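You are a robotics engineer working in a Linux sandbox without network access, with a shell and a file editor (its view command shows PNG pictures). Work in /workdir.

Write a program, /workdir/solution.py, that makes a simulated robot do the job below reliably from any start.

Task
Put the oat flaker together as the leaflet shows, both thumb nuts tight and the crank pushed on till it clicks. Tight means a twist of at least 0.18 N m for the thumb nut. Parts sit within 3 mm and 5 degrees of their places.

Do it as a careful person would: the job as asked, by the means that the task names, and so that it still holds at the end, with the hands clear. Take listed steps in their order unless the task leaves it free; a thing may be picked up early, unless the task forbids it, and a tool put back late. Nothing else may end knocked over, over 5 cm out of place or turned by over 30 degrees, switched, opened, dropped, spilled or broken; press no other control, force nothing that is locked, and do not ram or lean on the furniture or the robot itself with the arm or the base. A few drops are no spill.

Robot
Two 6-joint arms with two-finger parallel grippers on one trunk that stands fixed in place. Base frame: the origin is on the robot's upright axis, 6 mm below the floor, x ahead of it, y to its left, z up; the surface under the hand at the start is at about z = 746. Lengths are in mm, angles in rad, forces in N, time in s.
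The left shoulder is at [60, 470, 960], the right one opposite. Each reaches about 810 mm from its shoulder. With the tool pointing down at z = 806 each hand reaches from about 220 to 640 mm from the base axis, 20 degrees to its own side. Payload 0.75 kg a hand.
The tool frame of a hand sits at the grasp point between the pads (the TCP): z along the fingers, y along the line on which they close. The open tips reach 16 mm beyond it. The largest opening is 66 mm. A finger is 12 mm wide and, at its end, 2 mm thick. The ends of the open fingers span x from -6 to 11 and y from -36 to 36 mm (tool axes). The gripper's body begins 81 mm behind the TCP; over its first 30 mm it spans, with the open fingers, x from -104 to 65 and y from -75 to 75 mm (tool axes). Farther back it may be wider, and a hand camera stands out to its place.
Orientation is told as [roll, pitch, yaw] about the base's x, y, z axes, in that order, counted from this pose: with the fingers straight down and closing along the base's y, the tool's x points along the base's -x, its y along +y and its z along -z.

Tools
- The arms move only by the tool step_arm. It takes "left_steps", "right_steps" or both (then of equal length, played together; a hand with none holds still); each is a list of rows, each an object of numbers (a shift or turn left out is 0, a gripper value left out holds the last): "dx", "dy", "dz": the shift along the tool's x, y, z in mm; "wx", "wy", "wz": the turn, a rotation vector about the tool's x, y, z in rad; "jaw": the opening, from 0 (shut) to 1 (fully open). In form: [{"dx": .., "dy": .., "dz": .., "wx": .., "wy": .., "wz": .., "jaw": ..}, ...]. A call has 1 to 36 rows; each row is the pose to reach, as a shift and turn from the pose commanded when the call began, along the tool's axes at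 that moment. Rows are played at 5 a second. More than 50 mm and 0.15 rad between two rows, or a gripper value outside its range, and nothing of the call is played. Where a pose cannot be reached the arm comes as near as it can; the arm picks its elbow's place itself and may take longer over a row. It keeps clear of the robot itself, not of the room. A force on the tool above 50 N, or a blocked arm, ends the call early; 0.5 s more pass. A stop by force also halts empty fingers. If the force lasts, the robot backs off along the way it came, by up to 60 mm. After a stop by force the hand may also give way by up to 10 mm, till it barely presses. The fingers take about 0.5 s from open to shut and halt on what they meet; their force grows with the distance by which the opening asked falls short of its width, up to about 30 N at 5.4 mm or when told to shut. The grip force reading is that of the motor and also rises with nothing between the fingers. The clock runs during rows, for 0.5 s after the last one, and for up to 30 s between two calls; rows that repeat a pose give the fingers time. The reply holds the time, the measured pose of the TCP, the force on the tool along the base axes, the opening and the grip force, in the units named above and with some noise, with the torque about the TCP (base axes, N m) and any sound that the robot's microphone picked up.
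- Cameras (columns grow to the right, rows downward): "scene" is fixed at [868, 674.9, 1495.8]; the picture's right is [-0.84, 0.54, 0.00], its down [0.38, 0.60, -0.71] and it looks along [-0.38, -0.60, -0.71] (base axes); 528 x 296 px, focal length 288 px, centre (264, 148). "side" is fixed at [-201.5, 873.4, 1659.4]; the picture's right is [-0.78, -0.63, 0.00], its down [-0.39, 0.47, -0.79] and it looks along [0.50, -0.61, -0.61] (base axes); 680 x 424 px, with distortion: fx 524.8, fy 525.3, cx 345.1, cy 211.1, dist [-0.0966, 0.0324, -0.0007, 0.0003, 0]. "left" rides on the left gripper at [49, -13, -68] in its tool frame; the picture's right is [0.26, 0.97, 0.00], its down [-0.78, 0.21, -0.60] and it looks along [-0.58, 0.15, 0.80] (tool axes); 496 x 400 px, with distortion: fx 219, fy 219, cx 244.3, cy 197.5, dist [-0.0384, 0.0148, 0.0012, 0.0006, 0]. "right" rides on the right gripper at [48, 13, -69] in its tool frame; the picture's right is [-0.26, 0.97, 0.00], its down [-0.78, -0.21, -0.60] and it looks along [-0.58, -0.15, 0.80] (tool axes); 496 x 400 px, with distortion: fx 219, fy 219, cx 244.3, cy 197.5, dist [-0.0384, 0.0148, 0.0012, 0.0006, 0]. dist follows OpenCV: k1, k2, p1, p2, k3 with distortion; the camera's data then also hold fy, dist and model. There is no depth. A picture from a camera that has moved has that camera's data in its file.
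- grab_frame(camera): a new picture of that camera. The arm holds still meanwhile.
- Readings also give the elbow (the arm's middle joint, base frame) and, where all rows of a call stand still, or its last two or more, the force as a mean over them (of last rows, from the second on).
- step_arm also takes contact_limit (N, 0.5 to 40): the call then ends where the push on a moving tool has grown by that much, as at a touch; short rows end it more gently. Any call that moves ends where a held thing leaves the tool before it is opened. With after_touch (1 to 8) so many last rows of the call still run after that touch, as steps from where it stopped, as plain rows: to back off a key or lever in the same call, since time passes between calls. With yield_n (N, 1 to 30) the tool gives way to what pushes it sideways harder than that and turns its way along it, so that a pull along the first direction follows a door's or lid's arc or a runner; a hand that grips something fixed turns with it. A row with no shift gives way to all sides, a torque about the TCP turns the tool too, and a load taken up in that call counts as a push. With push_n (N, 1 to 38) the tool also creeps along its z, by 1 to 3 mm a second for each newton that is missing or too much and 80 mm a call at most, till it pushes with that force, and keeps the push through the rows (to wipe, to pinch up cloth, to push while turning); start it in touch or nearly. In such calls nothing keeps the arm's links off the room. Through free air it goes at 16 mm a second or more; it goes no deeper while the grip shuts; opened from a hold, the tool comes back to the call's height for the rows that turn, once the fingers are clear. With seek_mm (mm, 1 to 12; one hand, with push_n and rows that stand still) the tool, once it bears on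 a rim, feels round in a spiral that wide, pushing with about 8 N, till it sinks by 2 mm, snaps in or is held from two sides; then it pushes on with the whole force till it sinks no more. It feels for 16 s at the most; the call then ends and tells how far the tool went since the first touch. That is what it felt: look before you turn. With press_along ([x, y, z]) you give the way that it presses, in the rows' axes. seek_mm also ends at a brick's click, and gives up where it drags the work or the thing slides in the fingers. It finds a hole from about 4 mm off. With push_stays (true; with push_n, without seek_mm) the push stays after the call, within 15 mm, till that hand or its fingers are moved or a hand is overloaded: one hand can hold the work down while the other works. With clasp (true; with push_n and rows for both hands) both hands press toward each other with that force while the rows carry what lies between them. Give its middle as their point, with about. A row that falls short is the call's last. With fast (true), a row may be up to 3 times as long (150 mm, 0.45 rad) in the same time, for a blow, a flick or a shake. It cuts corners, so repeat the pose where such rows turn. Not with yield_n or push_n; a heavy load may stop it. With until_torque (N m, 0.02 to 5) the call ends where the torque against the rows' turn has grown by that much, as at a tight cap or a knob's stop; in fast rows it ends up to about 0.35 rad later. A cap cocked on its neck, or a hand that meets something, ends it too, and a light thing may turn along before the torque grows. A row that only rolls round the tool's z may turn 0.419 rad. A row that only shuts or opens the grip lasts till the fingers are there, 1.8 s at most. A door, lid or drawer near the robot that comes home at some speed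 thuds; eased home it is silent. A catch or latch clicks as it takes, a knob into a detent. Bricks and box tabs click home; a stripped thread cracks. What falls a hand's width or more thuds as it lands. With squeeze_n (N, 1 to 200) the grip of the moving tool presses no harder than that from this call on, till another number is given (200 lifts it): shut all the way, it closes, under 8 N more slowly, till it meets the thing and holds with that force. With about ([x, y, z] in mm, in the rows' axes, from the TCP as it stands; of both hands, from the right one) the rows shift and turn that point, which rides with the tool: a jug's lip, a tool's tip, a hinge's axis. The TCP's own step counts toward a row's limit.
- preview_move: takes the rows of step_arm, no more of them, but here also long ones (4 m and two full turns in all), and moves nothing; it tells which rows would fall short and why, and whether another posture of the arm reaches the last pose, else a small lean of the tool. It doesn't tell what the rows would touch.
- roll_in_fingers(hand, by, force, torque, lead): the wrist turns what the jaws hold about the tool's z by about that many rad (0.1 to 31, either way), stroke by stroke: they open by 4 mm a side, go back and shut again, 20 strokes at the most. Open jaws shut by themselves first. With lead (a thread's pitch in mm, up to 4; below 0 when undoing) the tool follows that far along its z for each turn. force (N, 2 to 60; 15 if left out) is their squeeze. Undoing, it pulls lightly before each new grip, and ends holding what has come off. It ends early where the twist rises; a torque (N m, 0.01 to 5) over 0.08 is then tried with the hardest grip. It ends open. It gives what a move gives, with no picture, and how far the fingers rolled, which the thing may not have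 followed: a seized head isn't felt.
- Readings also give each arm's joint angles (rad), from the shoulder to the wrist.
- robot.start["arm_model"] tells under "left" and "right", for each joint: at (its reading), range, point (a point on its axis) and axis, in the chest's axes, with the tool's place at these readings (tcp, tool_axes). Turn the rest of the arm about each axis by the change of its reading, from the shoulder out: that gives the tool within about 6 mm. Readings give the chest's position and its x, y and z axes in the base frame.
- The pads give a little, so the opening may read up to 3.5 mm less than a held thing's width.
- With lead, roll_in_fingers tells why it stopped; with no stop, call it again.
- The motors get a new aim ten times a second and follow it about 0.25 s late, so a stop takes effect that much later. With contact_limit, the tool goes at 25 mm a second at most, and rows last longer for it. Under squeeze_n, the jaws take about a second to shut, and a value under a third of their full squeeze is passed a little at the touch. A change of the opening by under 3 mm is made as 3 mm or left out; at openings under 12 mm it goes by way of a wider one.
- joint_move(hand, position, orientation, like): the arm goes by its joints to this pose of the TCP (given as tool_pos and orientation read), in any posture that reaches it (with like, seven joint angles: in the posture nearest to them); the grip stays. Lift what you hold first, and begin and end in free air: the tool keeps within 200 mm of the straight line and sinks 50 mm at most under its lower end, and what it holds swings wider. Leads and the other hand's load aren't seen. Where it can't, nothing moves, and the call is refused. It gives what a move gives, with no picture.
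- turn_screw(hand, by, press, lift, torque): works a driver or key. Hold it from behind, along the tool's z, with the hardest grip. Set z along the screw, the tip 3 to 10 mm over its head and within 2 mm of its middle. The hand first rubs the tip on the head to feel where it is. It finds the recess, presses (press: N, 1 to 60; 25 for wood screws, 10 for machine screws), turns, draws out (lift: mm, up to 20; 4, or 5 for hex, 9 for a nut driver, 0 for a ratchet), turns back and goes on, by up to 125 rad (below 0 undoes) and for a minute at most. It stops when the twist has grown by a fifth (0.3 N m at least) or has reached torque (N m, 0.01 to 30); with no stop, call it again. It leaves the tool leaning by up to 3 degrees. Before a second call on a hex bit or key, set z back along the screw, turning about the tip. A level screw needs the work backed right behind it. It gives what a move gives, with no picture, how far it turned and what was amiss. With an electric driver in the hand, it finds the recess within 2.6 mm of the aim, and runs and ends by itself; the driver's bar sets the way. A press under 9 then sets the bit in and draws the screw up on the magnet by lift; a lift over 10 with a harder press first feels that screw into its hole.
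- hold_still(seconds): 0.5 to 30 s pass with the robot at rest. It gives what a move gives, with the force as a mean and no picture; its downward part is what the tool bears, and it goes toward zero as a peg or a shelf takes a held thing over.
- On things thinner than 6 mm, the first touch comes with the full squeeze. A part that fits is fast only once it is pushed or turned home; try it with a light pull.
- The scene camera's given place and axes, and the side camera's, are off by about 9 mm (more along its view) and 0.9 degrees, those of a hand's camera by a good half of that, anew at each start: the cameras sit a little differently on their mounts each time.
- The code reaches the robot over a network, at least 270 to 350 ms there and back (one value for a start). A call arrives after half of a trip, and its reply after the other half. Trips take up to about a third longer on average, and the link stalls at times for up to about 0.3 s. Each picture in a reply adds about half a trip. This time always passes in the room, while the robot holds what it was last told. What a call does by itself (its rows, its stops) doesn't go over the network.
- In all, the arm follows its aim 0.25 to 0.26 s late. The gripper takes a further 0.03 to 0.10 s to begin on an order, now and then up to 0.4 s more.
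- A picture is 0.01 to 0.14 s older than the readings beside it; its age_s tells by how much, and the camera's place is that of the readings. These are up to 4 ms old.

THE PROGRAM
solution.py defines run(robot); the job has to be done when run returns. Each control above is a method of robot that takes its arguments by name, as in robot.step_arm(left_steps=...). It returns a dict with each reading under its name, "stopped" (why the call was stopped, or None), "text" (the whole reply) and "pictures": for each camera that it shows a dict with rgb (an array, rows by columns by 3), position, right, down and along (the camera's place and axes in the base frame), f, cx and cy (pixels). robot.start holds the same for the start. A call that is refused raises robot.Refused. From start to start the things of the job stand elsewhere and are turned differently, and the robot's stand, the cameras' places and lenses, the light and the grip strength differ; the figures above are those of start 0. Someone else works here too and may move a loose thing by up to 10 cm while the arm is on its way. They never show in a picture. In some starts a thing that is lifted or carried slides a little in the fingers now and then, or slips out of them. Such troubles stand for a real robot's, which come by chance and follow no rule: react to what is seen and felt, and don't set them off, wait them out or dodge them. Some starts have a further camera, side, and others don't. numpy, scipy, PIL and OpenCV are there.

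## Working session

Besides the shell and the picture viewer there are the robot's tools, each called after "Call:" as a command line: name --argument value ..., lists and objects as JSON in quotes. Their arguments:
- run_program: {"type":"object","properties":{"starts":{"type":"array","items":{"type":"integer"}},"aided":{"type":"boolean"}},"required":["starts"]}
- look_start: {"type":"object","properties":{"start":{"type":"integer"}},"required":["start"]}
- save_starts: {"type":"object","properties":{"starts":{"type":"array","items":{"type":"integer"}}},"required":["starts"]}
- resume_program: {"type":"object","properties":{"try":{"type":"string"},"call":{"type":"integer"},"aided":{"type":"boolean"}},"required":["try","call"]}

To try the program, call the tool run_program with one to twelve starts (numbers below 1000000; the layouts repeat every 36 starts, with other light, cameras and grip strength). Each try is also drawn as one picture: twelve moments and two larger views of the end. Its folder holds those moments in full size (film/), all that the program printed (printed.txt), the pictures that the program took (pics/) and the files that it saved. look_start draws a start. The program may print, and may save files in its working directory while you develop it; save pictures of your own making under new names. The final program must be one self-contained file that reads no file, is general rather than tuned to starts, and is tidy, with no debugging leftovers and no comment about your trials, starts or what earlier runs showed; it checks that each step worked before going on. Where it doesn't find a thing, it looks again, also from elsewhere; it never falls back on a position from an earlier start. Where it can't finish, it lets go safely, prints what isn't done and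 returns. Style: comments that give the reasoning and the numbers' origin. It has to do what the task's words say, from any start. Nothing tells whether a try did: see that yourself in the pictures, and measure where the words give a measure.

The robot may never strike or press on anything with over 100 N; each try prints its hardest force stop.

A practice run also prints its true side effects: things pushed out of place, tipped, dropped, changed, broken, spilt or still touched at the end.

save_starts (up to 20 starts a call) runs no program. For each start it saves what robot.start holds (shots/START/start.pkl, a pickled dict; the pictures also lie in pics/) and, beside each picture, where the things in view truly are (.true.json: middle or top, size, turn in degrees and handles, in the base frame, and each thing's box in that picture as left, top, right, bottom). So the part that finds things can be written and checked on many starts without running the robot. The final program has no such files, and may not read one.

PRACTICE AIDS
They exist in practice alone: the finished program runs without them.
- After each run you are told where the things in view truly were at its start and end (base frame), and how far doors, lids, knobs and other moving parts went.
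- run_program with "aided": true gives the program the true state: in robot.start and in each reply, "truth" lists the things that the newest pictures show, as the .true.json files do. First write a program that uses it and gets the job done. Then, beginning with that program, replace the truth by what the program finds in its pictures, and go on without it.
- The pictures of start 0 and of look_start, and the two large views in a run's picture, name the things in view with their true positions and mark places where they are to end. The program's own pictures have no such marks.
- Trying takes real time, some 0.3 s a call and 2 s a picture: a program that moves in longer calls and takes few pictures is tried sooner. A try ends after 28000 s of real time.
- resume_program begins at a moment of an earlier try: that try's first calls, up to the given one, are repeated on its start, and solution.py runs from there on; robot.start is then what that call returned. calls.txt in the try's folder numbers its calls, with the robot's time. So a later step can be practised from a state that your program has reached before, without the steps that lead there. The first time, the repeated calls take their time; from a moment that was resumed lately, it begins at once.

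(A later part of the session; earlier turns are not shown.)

```bash
cd /workdir; cat src/h_room.py src/i_arm.py src/l_steps.py
```

```text
# ---------------------------------------------------------------- keeping clear

# Seen from the flaker's base, which stands square to the table: the table top, the wall some
# 590 mm to the right, and the leaflet, whose foot is 150 to 200 mm behind and which leans back.
FURNITURE = (Shape().box((-900, 900), (-900, 1200), (-200, -BASE_HIGH))
             .box((-900, 900), (-900, -555), (-200, 900))
             .solid([(x, y, z) for y in (-305, 280) for x, z in ((158, -24), (265, 270), (500, 270), (500, -24))])
             .done(500))
PARKED = {hand: pose((340, 376 * SIDE[hand], 1070), FINGERS_DOWN) for hand in HANDS}
LIMB = 38.0  # the radius of forearm and elbow
HAND_POINTS = np.r_[PALM.bones[::5], [(0, sign * y, z) for sign in (1, -1) for y, z in ((36, 16), (49, -16), (60, -40))]]


def apart(a, poses, size, b, T, other_size, cap):
    """How far shape a, in each of the poses, stays from shape b at T; at most `cap`."""
    result = np.full(len(poses), float(cap))
    near = (np.linalg.norm(carry(poses, a.middle[None] * size)[:, 0] - carry(T, b.middle * other_size), axis=1)
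            < a.radius * size + b.radius * other_size + cap)
    if near.any():
        within = inv(T) @ poses[near]
        result[near] = b.nearest(carry(within, a.bones * size) / other_size, cap)
        if b not in (FURNITURE, DECK):
            result[near] = np.minimum(result[near], a.nearest(carry(inv(within), b.bones * other_size) / size, cap))
    return result


def forearm(hand, tools):
    """Points from the wrist to the elbow, for each tool pose."""
    q = joints_for(hand, tools)
    out = UPPER_ARM[0] * np.cos(q[:, 1]) + UPPER_ARM[2] * np.sin(q[:, 1])
    up = UPPER_ARM[2] * np.cos(q[:, 1]) - UPPER_ARM[0] * np.sin(q[:, 1])
    elbow = SHOULDER[hand] + np.c_[out * np.cos(q[:, 0]), out * np.sin(q[:, 0]), up]
    wrist = tools[:, :3, 3] - HAND * tools[:, :3, 2]
    return wrist[:, None] + np.linspace(0, 1, 9)[:, None] * (elbow - wrist)[:, None]


def strain(hand, tools, slack=False):
    """How awkward each tool pose is for that arm: 0 is easy, and infinity out of the question."""
    q = joints_for(hand, tools)
    room = np.minimum(q - LOWEST, HIGHEST - q)
    # At 0.2 rad the elbow is straight and at 0 the wrist is; near there small moves take large turns.
    # An upper arm that leans back puts the elbow out toward the wall.
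    least = np.stack([q[..., 2] - .46, q[..., 4] - .17, room[..., 3:].min(-1) - .1, q[..., 1] + .4,
                      2 * room[..., 1] - .13], -1)
    cost = (np.clip(1 - least / [.45, .35, .3, .3, .3], 0, None) ** 2 * [2, 1.5, 1, 1, 1]).sum(-1) + .1 * q[..., 3] ** 2
    return np.where((least > -.06 * slack).all(-1), cost, np.inf)


class Room:
    """Tells how much room a hand and its load have."""

    def __init__(self, belief):
        self.belief = belief
        self.frame = None  # where the base stood at first
        self.unseen = 170.0  # while parts are sought, all up to this height over the table counts as taken
        self.shyness = 5.0  # how far the robot keeps the hand, as it reads it, from its own deck

    @property
    def table(self):
        return self.frame[2, 3] - BASE_HIGH * self.belief.size

    @staticmethod
    def hand_shapes(opening):
        """Each with its pose in the tool frame and a margin: the palm's shape is known less well."""
        return [(FINGER, finger_pose(sign, opening), 0) for sign in (1, -1)] + [(PALM, np.eye(4), 4)]

    def things(self, but=()):
        """Each thing that stands in the room, as shape, pose and size."""
        found = [(b.shape, b.T, self.belief.size) for b in self.belief.bodies if b not in but and not b.hand]
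        if self.frame is not None:
            found.append((FURNITURE, shifted(self.frame, BASE_HIGH * (1 - self.belief.size) * Z), 1))
        return found + [(DECK, np.eye(4), 1)]

    def beside(self, tools, opening, things, cap):
        """The least gap between the gripper and these things, for each tool pose."""
        return np.min([np.full(len(tools), float(cap))] + [
            apart(shape, tools @ T, 1, *thing, cap + margin) - margin
            for shape, T, margin in self.hand_shapes(opening) for thing in things], 0)

    def leeway(self, hand, tools, opening):
        """Above 0 for each true tool pose that the robot, going by its readings, will take to be clear of itself."""
        deck, result, q = self.things()[-1:], np.full(len(tools), 99.0), joints_for(hand, tools)
        near = (self.beside(tools, opening, deck, 60) < 60) & np.isfinite(q).all(1)
        if near.any():
            read = np.array([tool_at(hand, true - self.belief.error(hand, true)) for true in q[near]])
            result[near] = 3 * (self.beside(read, opening, deck, 60) - self.shyness)
        return result

    def clearance(self, hand, tools, opening, load=None, but=(), cap=20, alone=False):
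        """The least gap about the whole arm and its load, for each tool pose; alone: with the other arm parked."""
        belief, tools, things = self.belief, np.reshape(tools, (-1, 4, 4)), self.things(but)
        there = PARKED[OTHER[hand]] if alone else belief.tool(OTHER[hand])
        # the other hand's place is less sure than that of the things, and it sways
        neighbours = [(shape, there @ T, 1) for shape, T, _ in self.hand_shapes(belief.jaws[OTHER[hand]])]
        gaps = [self.beside(tools, opening, things, cap), self.beside(tools, opening, neighbours, cap + 12) - 12]
        if load:
            gaps += [apart(load.shape, tools @ load.T, belief.size, *thing, cap) for thing in things + neighbours]
        own, others = forearm(hand, tools), forearm(OTHER[hand], there[None])[0]
        hands = carry(tools, HAND_POINTS)
        for a, b, thick in ((own, others, 2 * LIMB), (hands, others, LIMB), (own, carry(there, HAND_POINTS), LIMB)):
            gaps.append(np.linalg.norm(a[:, :, None] - b, axis=-1).min((1, 2)) - thick - 25)
        gaps += [shape.nearest(carry(inv(T), own) / size, LIMB + cap) - LIMB for shape, T, size in things]
        gaps.append(self.leeway(hand, tools, opening))
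        if self.unseen and self.frame is not None:
            gaps.append(hands[..., 2].min(1) - self.table - self.unseen)
        return np.nan_to_num(np.min(gaps, 0), nan=-99)

    def free(self, shape, T, but=(), cap=20):
        """The gap about a part at T, lifted a little off what it stands on."""
        return min(apart(shape, shifted(T, 3 * Z)[None], self.belief.size, *thing, cap)[0]
                   for thing in self.things(but) if thing[0] is not FURNITURE)


# ---------------------------------------------------------------- moving and looking

class Arm:
    """One arm with its camera.  It is told true poses and works out what to command.

    Rows count from the commanded pose, so that is tracked in `aim`, as joint angles.  A joint
    rests off its aim by its sag under weight, and trails it by its friction, which grows with
    the load; both are made up for, and what is left is learnt for each way of turning.
    """

    SAG = np.array([0, 2.85, 3.3, 8, 5, 0]) / 1000  # rad for each N m
    DRAG = np.array([4.2, 3, 1.5, 3.5, 2, 8]) / 1000
    DRAG_PER_TORQUE = np.array([0, 1.5, 2.2, 5, 5, 0]) / 1000
    TRUST = np.array([.5, .6, .5, .2, .2, .15])  # the wrist's joints stop at random within 4 mrad
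    YIELD = 1 / np.array([60, 265, 227, 78, 150, 10.4])  # rad for each N m: how far a blocked joint's aim must lead
    FULL = 200  # the squeeze that stands for no limit

    def __init__(self, robot, belief, room, hand):
        self.robot, self.belief, self.room, self.hand = robot, belief, room, hand
        self.aim, self.sure, self.learnt = None, False, np.zeros((2, 6))
        self.prop = np.zeros(6)  # what the robot adds to the command after a stop, so that the arm sags no further
        self.opening = 66.0  # as asked for; the belief has it as read
        self.hold = 0.0  # the opening as read when the load was taken
        self.squeeze = self.squeeze_told = self.FULL
        self.dropped, self.heard = None, ""

    @property
    def tool(self):
        return self.belief.tool(self.hand)

    @property
    def load(self):
        return self.belief.held(self.hand)

    @property
    def width(self):
        return self.belief.jaws[self.hand]

    @property
    def joints(self):
        q = self.belief.q[self.hand]
        return q + self.belief.error(self.hand, q)

    def note(self, reply):
        """The tool's pose is read more finely than the joints are, so their angles are worked out from it."""
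        for hand, sign in zip(HANDS, (-1, 1)):
            rough = np.delete(reply[hand + "_joint angles"], 2) * [sign, 1, 1, sign, 1, sign]
            R = Rotation.from_euler("xyz", reply[hand + "_orientation"]).as_matrix() @ FINGERS_DOWN
            q = joints_for(hand, pose(reply[hand + "_tool_pos"], R))
            self.belief.moved(hand, q if np.abs(q - rough).max() < .02 else rough)
            self.belief.jaws[hand] = reply[hand + "_gripper_width"]
        self.heard += "".join(line for line in reply["text"].splitlines() if line.startswith("heard"))
        return reply

    def jump(self, q):
        """Goes to these joint readings with a joint move, after which the commanded pose is known exactly."""
        T, sign = tool_at(self.hand, q), -1 if self.hand == "left" else 1
        with contextlib.suppress(self.robot.Refused):
            self.note(self.robot.joint_move(
                hand=self.hand, like=np.insert(q * [sign, 1, 1, sign, 1, sign], 2, 0).tolist(), position=T[:3, 3].tolist(),
                orientation=Rotation.from_matrix(T[:3, :3] @ FINGERS_DOWN).as_euler("xyz").tolist()))
            self.aim, self.sure, self.prop = q.copy(), True, np.zeros(6)

    def aims_for(self, path):
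        """The aims that take the joints along a path of true angles, and the way each turns last."""
        hand, before, aims = self.hand, self.belief.q[self.hand], []
        for i, true in enumerate(path):
            q = true - self.belief.error(hand, true)
            torque = self.belief.torques(hand, true)
            drag = self.DRAG + self.DRAG_PER_TORQUE * np.abs(torque)
            low, high = -self.SAG * torque - drag + self.learnt[0], -self.SAG * torque + drag + self.learnt[1]
            if i == 0:
                way = np.clip(2 * (self.aim - before - low) / np.maximum(high - low, .002) - 1, -1, 1)
            way = np.clip(way + (q - before) / .0015, -1, 1)
            aims.append(q + low + (high - low) * (way + 1) / 2)
            before = q
        return aims, way

    def lead(self, force):
        """What to add to the aims for the tool to press with that force."""
        return self.YIELD * (force @ jacobian(self.hand, self.joints)[:3]) / 1000

    def rows(self, aims):
        back = inv(tool_at(self.hand, self.aim - self.prop))
        steps = [gap(back @ tool_at(self.hand, q - self.prop), np.eye(4)).tolist() for q in aims]
        return [dict(zip(("dx", "dy", "dz", "wx", "wy", "wz"), step), jaw=self.opening / 66) for step in steps]

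    def play(self, moves, **options):
        """One call of the robot; `moves` has the aims for this arm, or for both."""
        rows = {arm.hand + "_steps": arm.rows(aims) for arm, aims in moves.items()}
        if self.squeeze != self.squeeze_told:
            options["squeeze_n"] = self.squeeze
        try:
            reply = self.note(self.robot.step_arm(**rows, **options))
            self.squeeze_told = self.squeeze
        except self.robot.Refused as refusal:
            raise NoWay(f"the {self.hand} arm's move was refused: {refusal}") from refusal
        stopped = reply["stopped"] or "out of reach" * ("out of reach" in reply["text"])
        self.room.shyness += 5 * ("robot's body" in reply["text"])
        for arm, aims in moves.items():
            arm.aim, q = aims[-1], self.belief.q[arm.hand]
            if stopped:
                arm.aim, arm.sure = q - self.SAG * self.belief.torques(arm.hand, q), False
            if reply["stopped"]:
                arm.prop = arm.aim - q
        if self.load and ("left the tool" in stopped or self.width < min(2, self.hold - 3)):
            self.lose()
        if stopped:
            raise Stopped(f"the {self.hand} arm stopped: {stopped}")
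        return reply

    def lose(self):
        self.dropped = self.load
        self.belief.release(self.dropped, (3, 3, 3, .1, .1, .1))
        raise Trouble(f"the {self.dropped.kind} has left the fingers")

    def send(self, aims):
        """Plays aims as rows; steps that are too long for a row are split."""
        split, before = [], self.aim
        for aim in aims:
            step = gap(tool_at(self.hand, aim), tool_at(self.hand, before))
            parts = max(1, math.ceil(np.linalg.norm(step[:3]) / 47), math.ceil(np.linalg.norm(step[3:]) / .14))
            split += [before + (aim - before) * (i + 1) / parts for i in range(parts)]
            before = aim
        return [self.play({self: split[first:first + 36]}) for first in range(0, len(split), 36)][-1]

    def follow(self, path, speed, free=True, rest=0, wait=0):
        """Goes along true joint angles at about `speed` mm a row, after `wait` still rows and before `rest` more."""
        path = np.array([self.joints] + list(path))
        tools = [tool_at(self.hand, q) for q in path]
        steps = np.array([gap(b, a) for a, b in zip(tools, tools[1:])])
        rows = np.maximum.reduce([np.linalg.norm(steps[:, :3], axis=1) / speed,
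                                  np.linalg.norm(steps[:, 3:], axis=1) / np.minimum(.13, speed / 150),
                                  np.abs(np.diff(path, axis=0)).max(1) / .2]) + 1e-6
        along = np.r_[0, np.cumsum(rows)]
        count = math.ceil(along[-1] + min(2, along[-1]))
        pace = np.minimum(np.minimum(np.arange(count) + 1, count - np.arange(count)) / 3, 1)
        marks = np.cumsum(pace) / pace.sum() * along[-1]
        aims, way = self.aims_for(np.stack([np.interp(marks, along, column) for column in path.T], 1))
        reply = self.send([self.aim] * wait + aims + aims[-1:] * rest)
        if free and not self.sure:
            self.aim = self.aim + np.clip(self.joints - path[-1], -.05, .05) * .8
        elif free:
            miss = np.clip(path[-1] - self.joints, -.008, .008) * self.TRUST
            self.learnt = np.clip(self.learnt + miss * np.array([way < -.9, way > .9]), -.02, .02)
        return reply

    def path_through(self, poses):
        """Joint angles for poses that lie close together, or None where the arm can't follow them."""
        path = joints_for(self.hand, poses)
        fine = (path[1:] > LOWEST + [0, 0, .33, .02, 0, .02]).all() and (path[1:] < HIGHEST - .02).all()
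        return path if fine and np.abs(np.diff(path, axis=0)).max(initial=0) < .5 else None

    def slide(self, T, speed=12, free=True, rest=0):
        """Goes straight to a true pose."""
        d = gap(T, self.tool)
        count = 2 + int(np.linalg.norm(d[:3]) / 12 + np.linalg.norm(d[3:]) / .08)
        # with a nearly straight wrist the joints turn fast, which takes finer steps
        for steps in (count, 8 * count):
            path = self.path_through([nudge(self.tool, d * t) for t in np.linspace(0, 1, steps)])
            if path is not None:
                return self.follow(path[1:], speed, free, rest)
        raise NoWay(f"the {self.hand} arm can't go straight there")

    def approach(self, T, tolerance, across=0 * Z):
        """Slides to a pose in free air, and again while it is further off than that, the way `across` aside."""
        for _ in range(3):
            self.slide(T, 6, rest=1)
            miss = gap(T, self.tool)
            if self.load:
                miss = gap(T @ self.load.T, self.tool @ self.load.T)
            if np.linalg.norm(miss[:3] - .7 * (miss[:3] @ across) * across) < tolerance:
                return

    def withdraw(self):
        """Takes the empty hand back and up from what it has been at, as far as the arm allows."""
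        for back in (withdrawn(self.tool, 55), self.tool @ pose(-45 * Z), withdrawn(self.tool, 25)):
            with contextlib.suppress(NoWay):
                return self.slide(back, 6, free=False)
        raise NoWay(f"the {self.hand} hand can't draw back")

    def ascent(self, T, height):
        """The way up from T, drawn in toward the shoulder where the arm would be too near its full length."""
        poses, wrist = [], T[:3, 3] - HAND * T[:3, 2] - SHOULDER[self.hand]
        for h in np.linspace(0, height, 2 + int(height / 12)):
            level_reach = math.sqrt(max(max(600 ** 2, wrist @ wrist) - (wrist[2] + h) ** 2, 1))
            poses.append(shifted(T, h * Z - unit(wrist * [1, 1, 0]) * max(0, np.hypot(*wrist[:2]) - level_reach)))
        return self.path_through(poses)

    def gaps(self, path, cap=20):
        opening = max(self.width, self.opening)
        return self.room.clearance(self.hand, [tool_at(self.hand, q) for q in path], opening, self.load, cap=cap)

    def arches(self, T):
        """Ways up, across and down to T, the lower first; then the same after a step back from the other arm."""
        # things may have been moved since they were seen, so an empty hand crosses above them all
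        far = self.room.frame is not None and not self.load and np.linalg.norm(gap(T, self.tool)[:2]) > 80
        least = self.room.table + 175 if far else -np.inf
        for aside in (0 * X, SIDE[self.hand] * 90 * Y - 20 * X, -70 * self.tool[:3, 2], SIDE[self.hand] * 60 * Y - 70 * X):
            start = shifted(self.tool, aside)
            higher = max(start[2, 3], T[2, 3])
            back = self.path_through([shifted(self.tool, t * aside) for t in np.linspace(0, 1, 1 + 6 * aside.any())])
            for lift, top in [(0, least), (30, least)] + [(30, max(higher + h, least)) for h in (0, 40, 90, 150, 220)]:
                up, down = (self.ascent(E, max(lift, top - E[2, 3])) for E in (start, T))
                if back is not None and up is not None and down is not None:
                    count = 2 + int(np.abs((up[-1] - down[-1]) * [650, 600, 500, 200, 220, 120]).sum() / 25)
                    yield np.r_[back[1:], up[1:], np.linspace(up[-1], down[-1], count)[1:-1], down[::-1]]

    def route(self, T, needed):
        """The first way to T that keeps 20 mm clear, or else the clearest; and its gaps.  A narrow one only if needed."""
        ends, ways, narrow = self.gaps([self.joints, joints_for(self.hand, T)]), [], []
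        for path in self.arches(T):
            # near its ends the way need be no clearer than the ends are
            places, gaps = np.array([tool_at(self.hand, q)[:3, 3] for q in path]), self.gaps(path)
            away = np.linalg.norm(places[:, None] - [self.tool[:3, 3], T[:3, 3]], axis=2)
            spare = (gaps - np.minimum((ends - 1 + .15 * away).min(1), 20)).min()
            if spare >= 0:
                return path, gaps
            if (gaps > np.minimum((np.minimum(ends, 3) - 1.5 + .02 * away).min(1), 6)).all():
                ways.append((spare, path, gaps))
            elif needed and gaps.min() > min(ends.min(), 3) - 1.5:
                narrow.append((np.minimum(gaps - 6, 0).sum(), path, gaps))
            if len(ways) == 7:
                break
        if not (ways := ways or narrow):
            raise NoWay(f"the {self.hand} arm finds no clear way")
        return max(ways, key=lambda way: way[0])[1:]

    def travel(self, T, needed=True):
        """The arm trails its aim and so cuts corners; it goes the slower the less room there is."""
        path, gaps = self.route(T, needed)
        self.follow(path, np.interp(gaps, (3, 20), (6, 28 if self.load else 42)), rest=1)
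        if not self.sure and self.gaps([self.joints], 30)[0] >= 30:
            self.jump(self.aim)

    def grip(self, opening):
        """Sets the opening and waits for the fingers."""
        self.opening = float(np.clip(opening, 0, 66))
        self.send([self.aim] * 3)

    def look(self):
        pic = Picture(self.robot.grab_frame(camera=self.hand)["pictures"][self.hand])
        # the picture's own pose is the finest reading of the joints
        q = joints_for(self.hand, pic.told @ inv(MOUNT[self.hand]))
        if np.abs(q - self.belief.q[self.hand]).max() < .02:
            self.belief.moved(self.hand, q)
        return pic

    def facing(self, point, R, distance, above=25 * DEG):
        """The tool pose with axes R whose camera has the point `above` its axis, clear of the fingers."""
        ray = MOUNT[self.hand][:3, :3] @ [0, -math.sin(above), math.cos(above)]
        return pose(point - R @ (MOUNT[self.hand][:3, 3] + distance * ray), R)

    def heading(self, point):
        return math.atan2(*(point - SHOULDER[self.hand])[1::-1])

    def view(self, point, distance, turn=0.0, tilt=0.0, roll=0.0, toll=None):
        """Goes where the camera sees the point, as nearly as may be from the side and distance asked.

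        `toll` gives a further cost for each place of the camera.
        """
        options, self.opening = [], self.opening if self.load else 66.0
        for swing, lean, far in itertools.product((0, -.3, .3, -.6, .6, -1, 1), np.arange(-20, 101, 15) * DEG,
                                                  (1, 1.15, 1.35, 1.6, 2, 2.5)):
            T = self.facing(point, leaning(self.heading(point) + turn + swing, lean, roll), distance * far)
            options.append((abs(swing) + 1.5 * abs(lean - tilt) + 3 * (far - 1), T))
        costs, tools = (np.array(column) for column in zip(*options))
        costs += .5 * strain(self.hand, tools)
        if toll:
            costs[np.isfinite(costs)] += [toll(T @ MOUNT[self.hand]) for T in tools[np.isfinite(costs)]]
        for i in np.argsort(costs)[:100]:
            if np.isfinite(costs[i]) and self.gaps([joints_for(self.hand, tools[i])], 25)[0] >= 25:
                with contextlib.suppress(NoWay):
                    return self.travel(tools[i], needed=False)
        raise NoWay(f"the {self.hand} camera finds no place to look from")

    def park(self):
        if np.linalg.norm(gap(self.tool, PARKED[self.hand])[:3]) > 50:
            self.travel(PARKED[self.hand])


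# ---------------------------------------------------------------- the leaflet

GROOVE, RECESS, BLOCK_Z = 6.5, 5.0, 80.0
AXLE_Z, CLAMP_Z = BLOCK_Z + SEAT_FLOOR + SHAFT, BLOCK_Z + BLOCK_HIGH
PLATE_Z = CLAMP_Z + CLAMP_HIGH
NUT_Z = PLATE_Z + PLATE_HIGH
HOPPER_Z = NUT_Z - 15
THREAD = 6.1  # how far above its seat a nut's thread takes; the pitch is 1 mm
END_PLAY = 2.8  # how far a roller can slide either way between the blocks


class Step:
    """A part's seat on the base.  It comes in against `way`, and has to pass `rims` that far before the seat.

    `drop` is how far before the seat the hand's way may end, where the fingers have no room to go on.
    """

    def __init__(self, kind, seat, *rims, drop=0.0, way=Z):
        self.kind, self.seat, self.drop, self.way = kind, np.array(seat, float), drop, way
        self.mouth, self.rims = rims[0], rims
        self.name = kind if KIT[kind][1] == 1 else ("left " if seat[1] > 0 else "right ") + kind
        self.body = None  # the part, once it has come to its guide
        self.done, self.turns = False, 0.0

    def place(self, scout):
        return scout.base.T @ pose(self.seat * scout.belief.size)

    def poses(self, scout, height=0.0):
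        """The poses in which the part is that far from its seat; the crank may point any way."""
        T = self.place(scout) @ pose(height * self.way)
        return turned(T, *((Y, 0) if self.kind == "crank" else SYMMETRY[self.kind]))

    def ends(self, scout):
        """The poses in which the part may be let go, and its straight way out from there."""
        return self.poses(scout, self.drop), scout.base.T[:3, :3] @ self.way * (self.mouth * scout.belief.size + 12)

    def miss(self, scout, T):
        """How far a pose is from the seat: along the way, across it, and by what angle."""
        local, (axis, steps) = inv(self.place(scout)) @ T, SYMMETRY[self.kind]
        if steps == 2:
            angle = min(np.linalg.norm(gap(T, seat)[3:]) for seat in self.poses(scout))
        else:
            axis = Y if self.kind == "crank" else axis
            angle = math.acos(np.clip(axis @ local[:3, :3] @ axis, -1, 1))
        return local[:3, 3] @ self.way, np.linalg.norm(np.cross(local[:3, 3], self.way)), angle

    def near(self, scout, T):
        """Whether a part at T is in its guide, or lies over it."""
        height, aside, _ = self.miss(scout, T)
        return aside < 30 and -8 < height < self.mouth + 25

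    def threads(self, scout, T):
        """Whether a part at T is on the rod, so that it can't fall off."""
        height, aside, _ = self.miss(scout, T)
        return self.seat[2] + self.mouth > ROD_TOP - 1 > self.seat[2] and height < self.mouth * scout.belief.size - 4 and aside < 5


def leaflet():
    def pair(kind, z, *rims, drop=0.0):
        return [Step(kind, (0, y, z), ROD_TOP - z, *rims, drop=drop) for y in (ROD_Y, -ROD_Y)]

    # The two rollers are one step; with the rear one in first, the hand can lean away from it.
    # First a roller's ends have to pass between the blocks, then its shafts into their slots.
    rollers = [Step(kind, (x, 0, AXLE_Z), 22, 10.5, drop=2) for kind, x in (("short roller", SEAT_X), ("long roller", -SEAT_X))]
    return ([Step("cup", (0, 0, -RECESS), RECESS)] + pair("side", -GROOVE, GROOVE) + pair("block", BLOCK_Z) + rollers
            + pair("clamp", CLAMP_Z, drop=3) + [Step("plate", (0, 0, PLATE_Z), ROD_TOP - PLATE_Z)]
            + pair("nut", NUT_Z, drop=THREAD) + [Step("hopper", (0, 0, HOPPER_Z), 15), Step("lid", (0, 0, HOPPER_Z + 79), 7)]
            + [Step("crank", (-SEAT_X, -76, AXLE_Z), 15.4 + END_PLAY, drop=-END_PLAY - .7, way=-Y), Step("brush", SOCKET, 21.7)])
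```

```bash
cd /workdir; cat src/k_plan.py; cat dev/dry.py; cat dev/hooks.py
```

```text
# ---------------------------------------------------------------- choosing a grip

PAD = np.array([3.2, 0, 11])  # the middle of what grips, in the tool frame: the fingers touch near their tips
LIFT = 45  # clears the pegs and holders on the trays
# Where a part may be pinched: the point between the pads, the line on which they close, the
# width there, and what it costs beside the best place.  The dearest are for parts that have fallen over.
PINCHES = {
    "side": [((0, 0, 76), Y, 18, 0), ((46, 0, 105), Y, 18, 6), ((46, 0, 50), Y, 18, 6), ((46, 0, 100), X, 18.2, 6)],
    "nut": [((0, 0, 12), X, 25, 0), ((0, 0, 15), X, 25, 2)],
    "block": [((0, 0, 11), Y, 18, 0), ((0, 0, 15), Y, 18, 1), ((29, 0, 14), Y, 18, 5), ((0, 0, 4.5), Y, 18, 5),
              ((0, 4.5, 9.8), Z, BLOCK_HIGH, 5)],
    "clamp": [((0, 0, 10), Y, 18, 0), ((0, 0, 13), Y, 18, 1.5), ((24, 0, 11), Y, 18, 4), ((0, 4.5, 8), Z, CLAMP_HIGH, 5)],
    "plate": [((0, y, 8.5), X, 53.8, y / 70) for y in (0, 30, 55)] + [((21.9, 0, 8.5), X, 10.8, 2.5)],
    "cup": [((0, 0, 44), X, 55, 0), ((26, 0, 44), X, 3, .8)], "brush": [((0, 0, 66), X, 15, 0)],
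    "long roller": [((0, -1, 0), X, 34, 0)], "short roller": [((0, 0, 0), X, 34, 0)],
    "hopper": [((46.6, 0, 76), X, 3, 0)], "lid": [((0, 0, 31), X, 24, 0)],
    # a little aslant and shallow, one finger passes over the crank's arm, so that the hand can lean well outward
    "crank": [((-a / 9, y, 0), rot(a * DEG * Y) @ Z, 21.6, 0) for a in (12, -12) for y in (-6, -7.5)]
    + [((0, -5.5, 0), Z, 21.6, 0), ((0, -36, -72), Z, 21.6, 3)],
}
# Parts that the hand can't turn from face to face are let go aslant and tip the rest of the way:
# by so many degrees, some less than would balance them on their edge.
TIPS = {"block": 36, "clamp": 38, "nut": 22}


def grips_for(kind, size):
    """All ways of holding a kind of part: the tool's pose in the part's frame, the width and the cost."""
    found, part = [], (SHAPES[kind], np.eye(4), size)
    for point, axis, width, cost in PINCHES[kind]:
        first = Y if axis[2] else -Z
        # the wall of a hollow can only be reached from above its rim
        wall = width < 12
        leans = np.arange(-45, 46, 7.5) if wall else np.arange(-180, 180, 7.5)
        for lean, sign in itertools.product(leans * DEG, (1, -1)):
            z = rot(lean * axis) @ first
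            R = np.c_[np.cross(sign * axis, z), sign * axis, z]
            G = pose(np.multiply(point, size) - R @ PAD, R)
            shapes = Room.hand_shapes(width * size + 6)[2 * wall:]
            if all(apart(shape, (G @ T)[None], 1, *part, 5)[0] > margin + .5 for shape, T, margin in shapes):
                # seen end on, the brush is only a ragged tuft
                end_on = kind == "brush" and abs(unit(carry(G, (48, 0, -70)) - carry(G, PAD))[2]) > .94
                found.append((G, width * size, cost + 2.5 * end_on))
    return found


def withdrawn(tools, distance):
    """Tool poses drawn back and up, in the plane between the fingers."""
    y, z = tools[..., :3, 1], tools[..., :3, 2]
    back = tools.copy()
    back[..., :3, 3] += distance * unit(Z - y[..., 2:] * y - z)
    return back


class Stop:
    """A place where a part is taken up or set down, with the cost of each grip there for each hand.

    `poses` are the part's equivalent poses, `lift` is its straight way out and `spare` how much
    wider than the part the fingers open.  Closing fingers turn a loose part square to themselves,
    so the hand may come askew by one of the `twists`.  Room is checked only for grips that a plan
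    would use.  `then` is the stop at which a part that was let go here comes to rest.
    """

    def __init__(self, planner, poses, lift, spare, twists=(0 * Z,)):
        self.planner, self.poses, self.lift, self.spare, self.then = planner, poses, lift, spare, self
        square = poses[None] @ planner.grips[:, None] @ pose(PAD)
        self.tools = np.tile(square, (1, len(twists), 1, 1))
        self.tools[..., :3, :3] = np.concatenate([rot(twist) @ square[..., :3, :3] for twist in twists], 1)
        self.tools = self.tools @ pose(-PAD)
        skews = np.repeat(np.linalg.norm(twists, axis=1), len(poses))
        self.spans = planner.widths[:, None] + 16 * skews
        down = -self.tools[..., 2, 2]
        fit = down > .25
        self.costs = np.full((2,) + down.shape, np.inf)
        self.checked = np.zeros(self.costs.shape, bool)
        for cost, hand in zip(self.costs, HANDS):
            # upright is steadiest
            cost[fit] = strain(hand, self.way(self.tools[fit]), planner.slack).max(0) + 1.5 * (1 - down[fit])
            cost += planner.tolls[:, None] / 2 + skews / (8 * DEG)

    def way(self, tools):
        lifts = [np.pad(t * self.lift[:, None], ((0, 1), (3, 0))) for t in (0, .5, 1)]
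        return np.array([tools + lift for lift in lifts] + [withdrawn(tools, 25), withdrawn(tools, 55)])

    def check(self, side, grip):
        """Adds the cost of tight room to that grip's best poses; says if there was any left to check."""
        costs, checked, planner = self.costs[side, grip], self.checked[side, grip], self.planner
        if checked[costs.argmin()] or costs.min() == np.inf:
            return False
        some = [i for i in np.argsort(costs) if np.isfinite(costs[i]) and not checked[i]][:6]
        tools = self.way(self.tools[grip, some]).reshape(-1, 4, 4)
        opening = min(66, self.spans[grip, some].max() + self.spare)
        any_gap = planner.room.clearance(HANDS[side], tools, opening, but=[planner.body], cap=3, alone=True)
        loose_gap = planner.room.beside(tools, opening, planner.neighbours, 12)
        any_gap, loose_gap = (g.reshape(-1, len(some)).min(0) for g in (any_gap, loose_gap))
        tight = .25 * (3 - any_gap) ** 1.5 + 2.5 * (1 - loose_gap / 12) ** 2
        costs[some] += np.where(any_gap > -.5 - 2 * planner.slack, tight, np.inf)
        checked[some] = True
        return True


class Planner:
    """Finds the hand and grip that take a part to its seat, if need be by way of spots on the table.

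    For a part that is held there is only the grip it has.  Then, and if `bold`, the limits are taken less strictly.
    """

    REGRIP = 3.0  # the cost of setting a part down and taking it anew

    def __init__(self, scout, body, bold=False):
        self.scout, self.room, self.body, self.size = scout, scout.room, body, scout.belief.size
        self.slack = bold or bool(body.hand)
        grips = [(inv(body.T), scout.belief.jaws[body.hand], 0)] if body.hand else grips_for(body.kind, self.size)
        self.grips, self.widths, self.tolls = (np.array(column) for column in zip(*grips))
        self.neighbours = [(b.shape, b.T, self.size) for b in scout.loose if b is not body]

    def stop_at(self, T, twists=(0 * Z,), lift=LIFT * Z, spare=10):
        return Stop(self, turned(T, *SYMMETRY[self.body.kind]), lift, spare, twists)

    def twists(self):
        """A light bar turns readily on the table.  If need be any part is turned, or tipped toward a shoulder."""
        skews = (0, 8, -8, 16, -16, 24, -24) if self.slack or self.body.kind in ("block", "clamp") else (0,)
        tips = [a * unit(np.cross(self.body.T[:3, 3] - SHOULDER[hand], Z)) for hand in HANDS for a in (10, 20)]
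        return [(a * Z + tip) * DEG for a in skews[:1 + 6 * SYMMETRY[self.body.kind][1]] for tip in [0] + tips * self.slack]

    def seat(self, step):
        stop = Stop(self, *step.ends(self.scout), 4)
        if step.kind == "crank":
            # the right hand pushes it by its hub, leaning away from the plate, and the left holds against that
            unfit = (self.grips[:, 2, 3] < -40) | (self.grips[:, 1, 2] < .3)
            stop.costs[HANDS.index("left")] = stop.costs[:, unfit] = np.inf
        return stop

    def spots(self, any_face):
        """Free places on the table before the base, where both arms reach, and on the trays."""
        body, scout, found = self.body, self.scout, []
        points = carry(self.room.frame, [(-140, y, 0) for y in (0, 50, -50, 100, -100)]
                       + [(x, y, 0) for x in (-120, -40, 40) for y in (240, -240)])
        points[:, 2] = scout.floor_under(points)
        for point, (rest, yaws) in itertools.product(points, square_rests(body.kind, self.size)[:None if any_face else 1]):
            for yaw in np.arange(0, yaws[-1] + .01, 30 * DEG):
                T = level(point, yaw) @ rest
                if self.room.free(body.shape, T, [body] + scout.trays) > 12 and self.room.free(body.shape, T, [body]) > 1:
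                    found.append(self.stop_at(T))
                    if any_face and body.kind in TIPS:
                        found += [self.aslant(found[-1], sign * TIPS[body.kind] * DEG) for sign in (1, -1)]
        return found

    def aslant(self, spot, angle):
        """The stop from which the part tips onto that spot."""
        T, hull = spot.poses[0], self.body.shape.hull * self.size
        U = tipped(T, carry(T, self.body.shape.middle), angle * T[:3, 0])
        stop = self.stop_at(shifted(U, (carry(T, hull)[:, 2].min() - carry(U, hull)[:, 2].min() + 2) * Z), spare=4)
        stop.then = spot
        stop.costs += 2
        return stop

    @classmethod
    def cheapest(cls, start, spots, goal):
        """The cost and the legs (from, to, hand's number, grip) of the best way, as far as costs are known."""
        holding, ways = start.costs.min(2), []
        putting, taking = (np.array([stop.costs.min(2) for stop in stops]) for stops in (spots, [s.then for s in spots]))
        came, best = [], (np.inf, [])
        for _ in range(4 if spots else 1):
            total = holding + goal.costs.min(2)
            if total.min() < best[0]:
                grip, to, legs = np.unravel_index(total.argmin(), total.shape), goal, []
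                for taken_at, put_with in zip(came[::-1], ways[::-1]):
                    legs.insert(0, (spots[taken_at[grip]].then, to, *grip))
                    to, grip = spots[taken_at[grip]], np.unravel_index(put_with[taken_at[grip]], total.shape)
                best = total.min(), [(start, to, *grip)] + legs
            if spots:
                put = (holding + putting).reshape(len(spots), -1)
                taken = taking + put.min(1)[:, None, None] + cls.REGRIP
                ways.append(put.argmin(1))
                came.append(taken.argmin(0))
                holding = taken.min(0)
        return best

    def first_leg(self, step):
        """The first move on the cheapest way of a part that lies in the room."""
        goal, spots = self.seat(step), []
        lift = goal.lift if step.near(self.scout, self.body.T) else LIFT * Z
        start = self.stop_at(self.body.T, self.twists(), 7 * Z if step.threads(self.scout, self.body.T) else lift)
        while True:
            cost, legs = self.cheapest(start, spots, goal)
            if any(stop.check(side, grip) for *ends, side, grip in legs for stop in ends):
                continue
            if cost > self.REGRIP + .5 and not spots and (spots := self.spots(not upright(self.body.kind, self.body.T))):
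                continue
            if not legs:
                return None
            _, to, side, grip = legs[0]
            best = grip, start.costs[side, grip].argmin()
            return Leg(cost, self.body, HANDS[side], start.tools[best], self.grips[grip], self.widths[grip],
                       start.spans[best], start.lift, None if to is goal else to.poses[0])

    def best_pose(self, stops):
        """The easiest pose at any of these stops for the part that is held; None if there is none."""
        side = HANDS.index(self.body.hand)
        while stops:
            stop = min(stops, key=lambda s: s.costs[side, 0].min())
            if not stop.check(side, 0):
                costs = stop.costs[side, 0]
                return stop.poses[costs.argmin()] if costs.min() < np.inf else None
        return None


# `tool` is where the hand takes the part, `span` how wide that is to the open fingers, `grip`
# how it then holds it, and `spot` None if it goes to its seat.
Leg = collections.namedtuple("Leg", "cost body hand tool grip width span lift spot")

"""dry.py RUN...: kinematic dry run of solution.py's work() from a prepared belief; pictures are stubbed"""
import sys,os,pickle,glob,time
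os.environ["OMP_NUM_THREADS"]=os.environ["OPENBLAS_NUM_THREADS"]="1"
os.makedirs('/tmp/dry%d'%os.getpid(),exist_ok=True); os.chdir('/tmp/dry%d'%os.getpid())
exec(compile(open('/workdir/solution.py').read(),'/workdir/solution.py','exec'))
class Fake:
    class Refused(Exception): pass
    def __init__(s): s.start={}; s.t=0; s.stop=0
    def bind(s,job):
        s.job=job; s.cmd={h:job.arms[h].aim.copy() for h in HANDS}; s.q={h:job.belief.q[h].copy() for h in HANDS}; s.w=dict(job.belief.jaws)
    def rep(s,stopped=None):
        r=dict(stopped=stopped,text='',time_s=s.t)
        for h in HANDS:
            sg=-1 if h=='left' else 1
            r[h+'_joint angles']=np.insert(s.q[h]*[sg,1,1,sg,1,sg],2,0); T=tool_at(h,s.q[h]); r[h+'_tool_pos']=T[:3,3]; r[h+'_orientation']=Rotation.from_matrix(T[:3,:3]@FINGERS_DOWN).as_euler('xyz'); r[h+'_gripper_width']=s.w[h]; r[h+'_ft_force']=[0,0,0]; r[h+'_moment']=[0,0,0]
        return r
    def go(s,h,T):
        c=joints_for(h,T); assert np.isfinite(c).all(),'unreachable'; s.cmd[h]=c; tau=s.job.belief.torques(h,c); d=Arm.DRAG+Arm.DRAG_PER_TORQUE*abs(tau)
        s.q[h]=np.clip(s.q[h],c+Arm.SAG*tau-d,c+Arm.SAG*tau+d); s.t+=.2
    def joint_move(s,hand,position,orientation,like): s.go(hand,pose(position,Rotation.from_euler('xyz',orientation).as_matrix()@FINGERS_DOWN)); return s.rep()
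    def hold_still(s,seconds): return s.rep()
    def step_arm(s,**k):
        for h in HANDS:
            if h+'_steps' in k:
                T=tool_at(h,s.cmd[h]); assert len(k[h+'_steps'])<=36
                for r in k[h+'_steps']:
                    s.go(h,T@pose([r['dx'],r['dy'],r['dz']],rot([r['wx'],r['wy'],r['wz']]))); s.w[h]=max(r['jaw']*66,s.stop if r['jaw']==0 and not (_S.get('kind')=='crank' and any(st.kind=='crank' and st.body for st in s.job.steps) and not s.job.arms[h].load) else 0)
        s.t+=.9; r=s.rep(); r['text']='heard: snap'*('left_steps' in k and 'right_steps' in k and not s.job.arms['right'].load); return r
Arm.look=lambda s:None; Scout.glance=lambda s,a:None; Scout.review=lambda s,a,p:None; Scout.refresh=lambda s,*a:True; Scout.find_again=lambda s:None
View=lambda *a:None; Scout.reconsider=lambda *a:False
_check=lambda n:LOG('CP',n)
fake=Fake(); _wrap(Fitter,'take',before=lambda s,l: setattr(fake,'stop',l.width-.45))
exec(open('/workdir/dev/synth.py').read())
_wrap(Fitter,'take',before=lambda s,l: _S['legs'].append((round(l.cost,1),l.body.kind)))
for run_ in sys.argv[1:]:
    _S['legs']=[]; LOG('=====',run_)
    _S['robot']=_Spy(fake); _S['n']=0; fake.t=0; f='/workdir/dev/prep_%s.pkl'%run_; t=time.time()
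    job=_S['job']=synth(int(run_)%36,None,int(run_)//36) if run_.isdigit() else _loads(open(f,'rb').read()) if os.path.exists(f) else _loads(pickle.load(open(sorted(glob.glob('/workdir/runs/%s/cp/*.pkl'%run_))[0],'rb'))['job'])
    for a in job.arms.values(): a.robot=_S['robot']
    job.fitter=Fitter(job.scout); job.steps=[]; _upgrade(job)
    job.scout.lost_at=None; job.room.unseen=0; job.fitter=Fitter(job.scout); fake.bind(job); have={k:len(job.scout.of_kind(k)) for k in KIT}; job.steps=[]
    for st in leaflet():
        if have[st.kind]: have[st.kind]-=1; job.steps.append(st)
    try: job.work(); res='ok'
    except Trouble as e: res=repr(e)
    print(run_,res,'calls',_S['n'],'sim %.0f cpu %.0f'%(fake.t,time.time()-t),'legs',len(_S['legs']),[(float(c),k) for c,k in _S['legs'] if c>7],'NOT DONE '*any(not s.done for s in job.steps),*[s.name for s in job.steps if not s.done][:1],os.getcwd()*any(not s.done for s in job.steps),flush=True)
# ======== development hooks (not part of the final program)
import pickle as _pk, time as _tm, traceback as _tb, sys as _sys, io as _io, os as _os
np.set_printoptions(precision=2,suppress=True,linewidth=200)
_NS=globals(); _S=dict(n=0,pics=0,t=0,job=None,log=None,shots=[],cpu=_tm.process_time())
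def LOG(*a):
    if _S['log'] is None: _S['log']=open('log.txt','w')
    _S['log'].write('%4d %6.1f '%(_S['n'],_S['t'])+' '.join(('%.2f'%x if isinstance(x,float) else str(x)) for x in a)+'\n'); _S['log'].flush()
class _P(_pk.Pickler):
    def persistent_id(s,o):
        if isinstance(o,type) and _NS.get(o.__name__) is o: return ('c',o.__name__)
        if isinstance(o,Shape):
            for k,v in SHAPES.items():
                if v is o: return ('s',k)
        if isinstance(o,_Spy) or type(o).__name__ in('Robot','Fake'): return ('r',0)
class _U(_pk.Unpickler):
    def persistent_load(s,p): return _NS[p[1]] if p[0]=='c' else SHAPES[p[1]] if p[0]=='s' else _S.get('robot')
def _dumps(o): f=_io.BytesIO(); _P(f).dump(o); return f.getvalue()
def _loads(b): return _U(_io.BytesIO(b)).load()
class _Cap(BaseException): pass
class _Spy:
    def __init__(s,r): s._r=r; s.start=r.start; s.Refused=r.Refused
    def __getattr__(s,name):
        def call(**k):
            if _S['t']>_NS.get('CAP',3400): LOG('CAPPED'); raise _Cap()
            try: r=getattr(s._r,name)(**k)
            except s.Refused as e: LOG('REFUSED',name,e); raise
            finally: _S['n']+=1
            _S['t']=r.get('time_s',_S['t']); _S['last']=r if name!='grab_frame' else _S.get('last')
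            if name=='grab_frame': _S['raw']=r['pictures'][k['camera']]; _S['truth']=r.get('truth')
            odd=[l for l in r.get('text','').split('\n') if l and not l.startswith(('time_s','left_','right_','chest','stops so far','left joints allow','right joints allow'))]
            if odd and name!='grab_frame': LOG('TEXT',name,' | '.join(odd))
            return r
        return call
def _wrap(cls,name,before=None,after=None):
    f=getattr(cls,name)
    def g(*a,**k):
        if before: before(*a,**k)
        r=f(*a,**k)
        if after: after(r,*a,**k)
        return r
    setattr(cls,name,g)
def _looked(pic,arm):
    pic.n=_S['pics']; _S['pics']+=1; LOG('PIC',pic.n,arm.hand)
    for t in _S.get('truth') or []:
        if _S.get('kind') and t['name'].endswith(_S['kind']): LOG('  TRUTH',t['name'],t['centre'],'yaw',t.get('yaw'),'tilt',t.get('tilt'),t.get('foot_top_z'))
    _os.makedirs('shots',exist_ok=True); _pk.dump(dict(raw=_S['raw'],hand=arm.hand,job=_dumps(_S['job']),n=_S['n']),open('shots/%03d.pkl'%pic.n,'wb'))
_wrap(Arm,'look',after=_looked)
def _matched(m,B,h,pic,body,*a,**k):
    if m.share>0 and (body.hand or m.seen>.3):
        C=B.camera(h); d=gap(C@m.T,B.where(body))
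        LOG('  match',body.kind+('*' if body.hand else ''),'share %.2f len %d seen %.2f sur %.1f'%(m.share,m.length,m.seen,m.surprise),d[:3],d[3:]/DEG)
_wrap(Belief,'match',after=_matched)
_wrap(Sighting,'__init__',after=lambda r,s,kind,T,spread,views,*a: len(views)>1 and s.merit>.4 and LOG('  sighting',kind,'%.2f w%.1f p%.2f'%(s.merit,s.weight,s.paint),np.round(s.T[:3,3])))
_wrap(Scout,'forget',before=lambda s,b: LOG('FORGET',b.kind))
_wrap(Fitter,'take',before=lambda s,l: LOG('TAKE',l.body.kind,l.hand,'cost %.1f tilt %.0f w %.1f'%(l.cost,math.acos(np.clip(-l.tool[2,2],-1,1))/DEG,l.width),'spot',None if l.spot is None else np.round(l.spot[:3,3])))
_wrap(Fitter,'check_load',after=lambda r,s,arm,*o: LOG('  load',gap(arm.load.T,np.eye(4))[:3],'doubt',s.belief.doubt(arm.load)*[1,1,1,57,57,57]))
_wrap(Arm,'grip',after=lambda r,arm,*a,**k: LOG('  grip',arm.hand,'%.1f -> %.1f'%(arm.opening,arm.width)))
_wrap(Job,'attempt',before=lambda job,step: _check('attempt '+step.name))
_wrap(Job,'attempt',before=lambda job,step: _S.update(kind=step.kind))
def _followed(r,arm,path,speed,*a,**k):
    d=gap(arm.tool,tool_at(arm.hand,path[-1])); LOG('  move',arm.hand,'v%d'%np.max(speed),'to',np.round(arm.tool[:3,3],1),'err',np.round(d[:3],1),np.round(d[3:]/DEG,1),'w %.1f'%arm.width,'F',_S['last'][arm.hand+'_ft_force'])
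    if arm.sure: open('joints.txt','a').write(repr((arm.hand,arm.aim.tolist(),arm.belief.q[arm.hand].tolist(),list(_S['last'][arm.hand+'_ft_force'])+list(_S['last'][arm.hand+'_moment']),arm.load and arm.load.kind))+'\n')
_wrap(Arm,'follow',after=_followed)
def _report(job):
    B=job.belief; LOG('size',B.size)
    for h in HANDS: LOG(h,'zero',B['zero',h]*1e3,'give',B['give',h]*1e3,'seat',B['seat',h]*[1,1,1,1e3,1e3,1e3],'learnt',np.round(job.arms[h].learnt.ravel()*1e3))
    for b in B.bodies: T=B.where(b); LOG('BODY',b.kind,np.round(carry(T,b.shape.middle*B.size),1),'yaw %.0f tilt %.1f'%(yaw_of(T)/DEG,math.acos(min(1,T[2,2]))/DEG),'fitted' if b.fitted else '')
def _check(name): _os.makedirs('cp',exist_ok=True); _pk.dump(dict(job=_dumps(_S['job']),n=_S['n']),open('cp/%04d.pkl'%_S['n'],'wb')); LOG('CHECKPOINT',name,'cpu %.0f'%(_tm.process_time()-_S['cpu']))
_wrap(Job,'__init__',before=lambda job,robot: _S.update(job=job))
_wrap(Job,'prepare',after=lambda r,job: (_report(job),_check('prepared')))
def _upgrade(job):
    for a in job.arms.values():
        for k,v in dict(hold=0.,dropped=None,heard='',prop=np.zeros(6),squeeze=200,squeeze_told=200).items(): a.__dict__.setdefault(k,v)
    job.scout.__dict__.setdefault('strayed',False); job.room.__dict__.setdefault('shyness',5.); job.fitter.__dict__.setdefault('taken_from',None); job.fitter.__dict__.setdefault('taken_with',None); job.__dict__.setdefault('doubts',[])
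    new={s.name:s for s in leaflet()}
    for s in job.steps: s.__dict__.update({k:v for k,v in new[s.name].__dict__.items() if k not in('body','done','turns') or k not in s.__dict__})
_wrap(Scout,'track_flaker',after=lambda r,s,*a: r and LOG('SLID',s.base.T[:3,3],yaw_of(s.base.T)/DEG))
_wrap(Scout,'find_flaker',before=lambda s,*a: LOG('STRAYED'))
def _guard(cls,name):
    f=getattr(cls,name)
    def g(*a,**k):
        try: return f(*a,**k)
        except Trouble: raise
        except Exception as e: LOG('BUG Error',_tb.format_exc()[-900:]); raise Trouble('bug')
    setattr(cls,name,g)
_guard(Job,'attempt'); _guard(Fitter,'clear')
_run=run
def run(robot):
    _S['robot']=spy=_Spy(robot)
    try:
        if 'RESUME' in _NS:
            cp=_pk.load(open(RESUME,'rb')); _S['n']=cp['n']; _S['job']=job=_loads(cp['job']); _S['last']=robot.start; _upgrade(job); job.arms['left'].note(robot.start); resumed(job)
        else: _run(spy)
    except _Cap: print('capped')
    except Exception: LOG(_tb.format_exc()); print(_tb.format_exc()[-700:])
    finally:
        if _S['job']: _report(_S['job']); _check('end')
def _nearest(arm,q):
    R=arm.room; B=arm.belief; T=tool_at(arm.hand,q)[None]; o=max(arm.width,arm.opening); out=[]
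    for b,th in zip([b.kind for b in B.bodies if not b.hand]+['furniture','deck'],R.things()):
        out.append((R.beside(T,o,[th],30)[0],'hand-'+b))
        if arm.load: out.append((apart(arm.load.shape,T@arm.load.T,B.size,*th,30)[0],'load-'+b))
    return '%.1f %s (all %.1f) at %s'%(*min(out),arm.gaps([q])[0],np.round(T[0,:3,3]))
_route=Arm.route
def _route2(arm,T,*a):
    seen=[]; g=arm.gaps
    def gaps(path,cap=20): r=g(path,cap); seen.append((path,r)); return r
    arm.gaps=gaps
    try: return _route(arm,T,*a)
    except NoWay:
        del arm.gaps
        for path,r in seen[:3*a[0]]: LOG('   NOROUTE',len(path),_nearest(arm,path[int(np.argmin(r))]) if np.isfinite(path).all() else 'nan')
        LOG('   NOROUTE q',arm.joints,joints_for(arm.hand,T)); raise
    finally: arm.__dict__.pop('gaps',None)
Arm.route=_route2
_slide=Arm.slide
def _slide2(arm,T,*a,**k):
    try: return _slide(arm,T,*a,**k)
    except NoWay: LOG('   NOLINE',arm.joints,joints_for(arm.hand,T),gap(T,arm.tool)); raise
Arm.slide=_slide2
```

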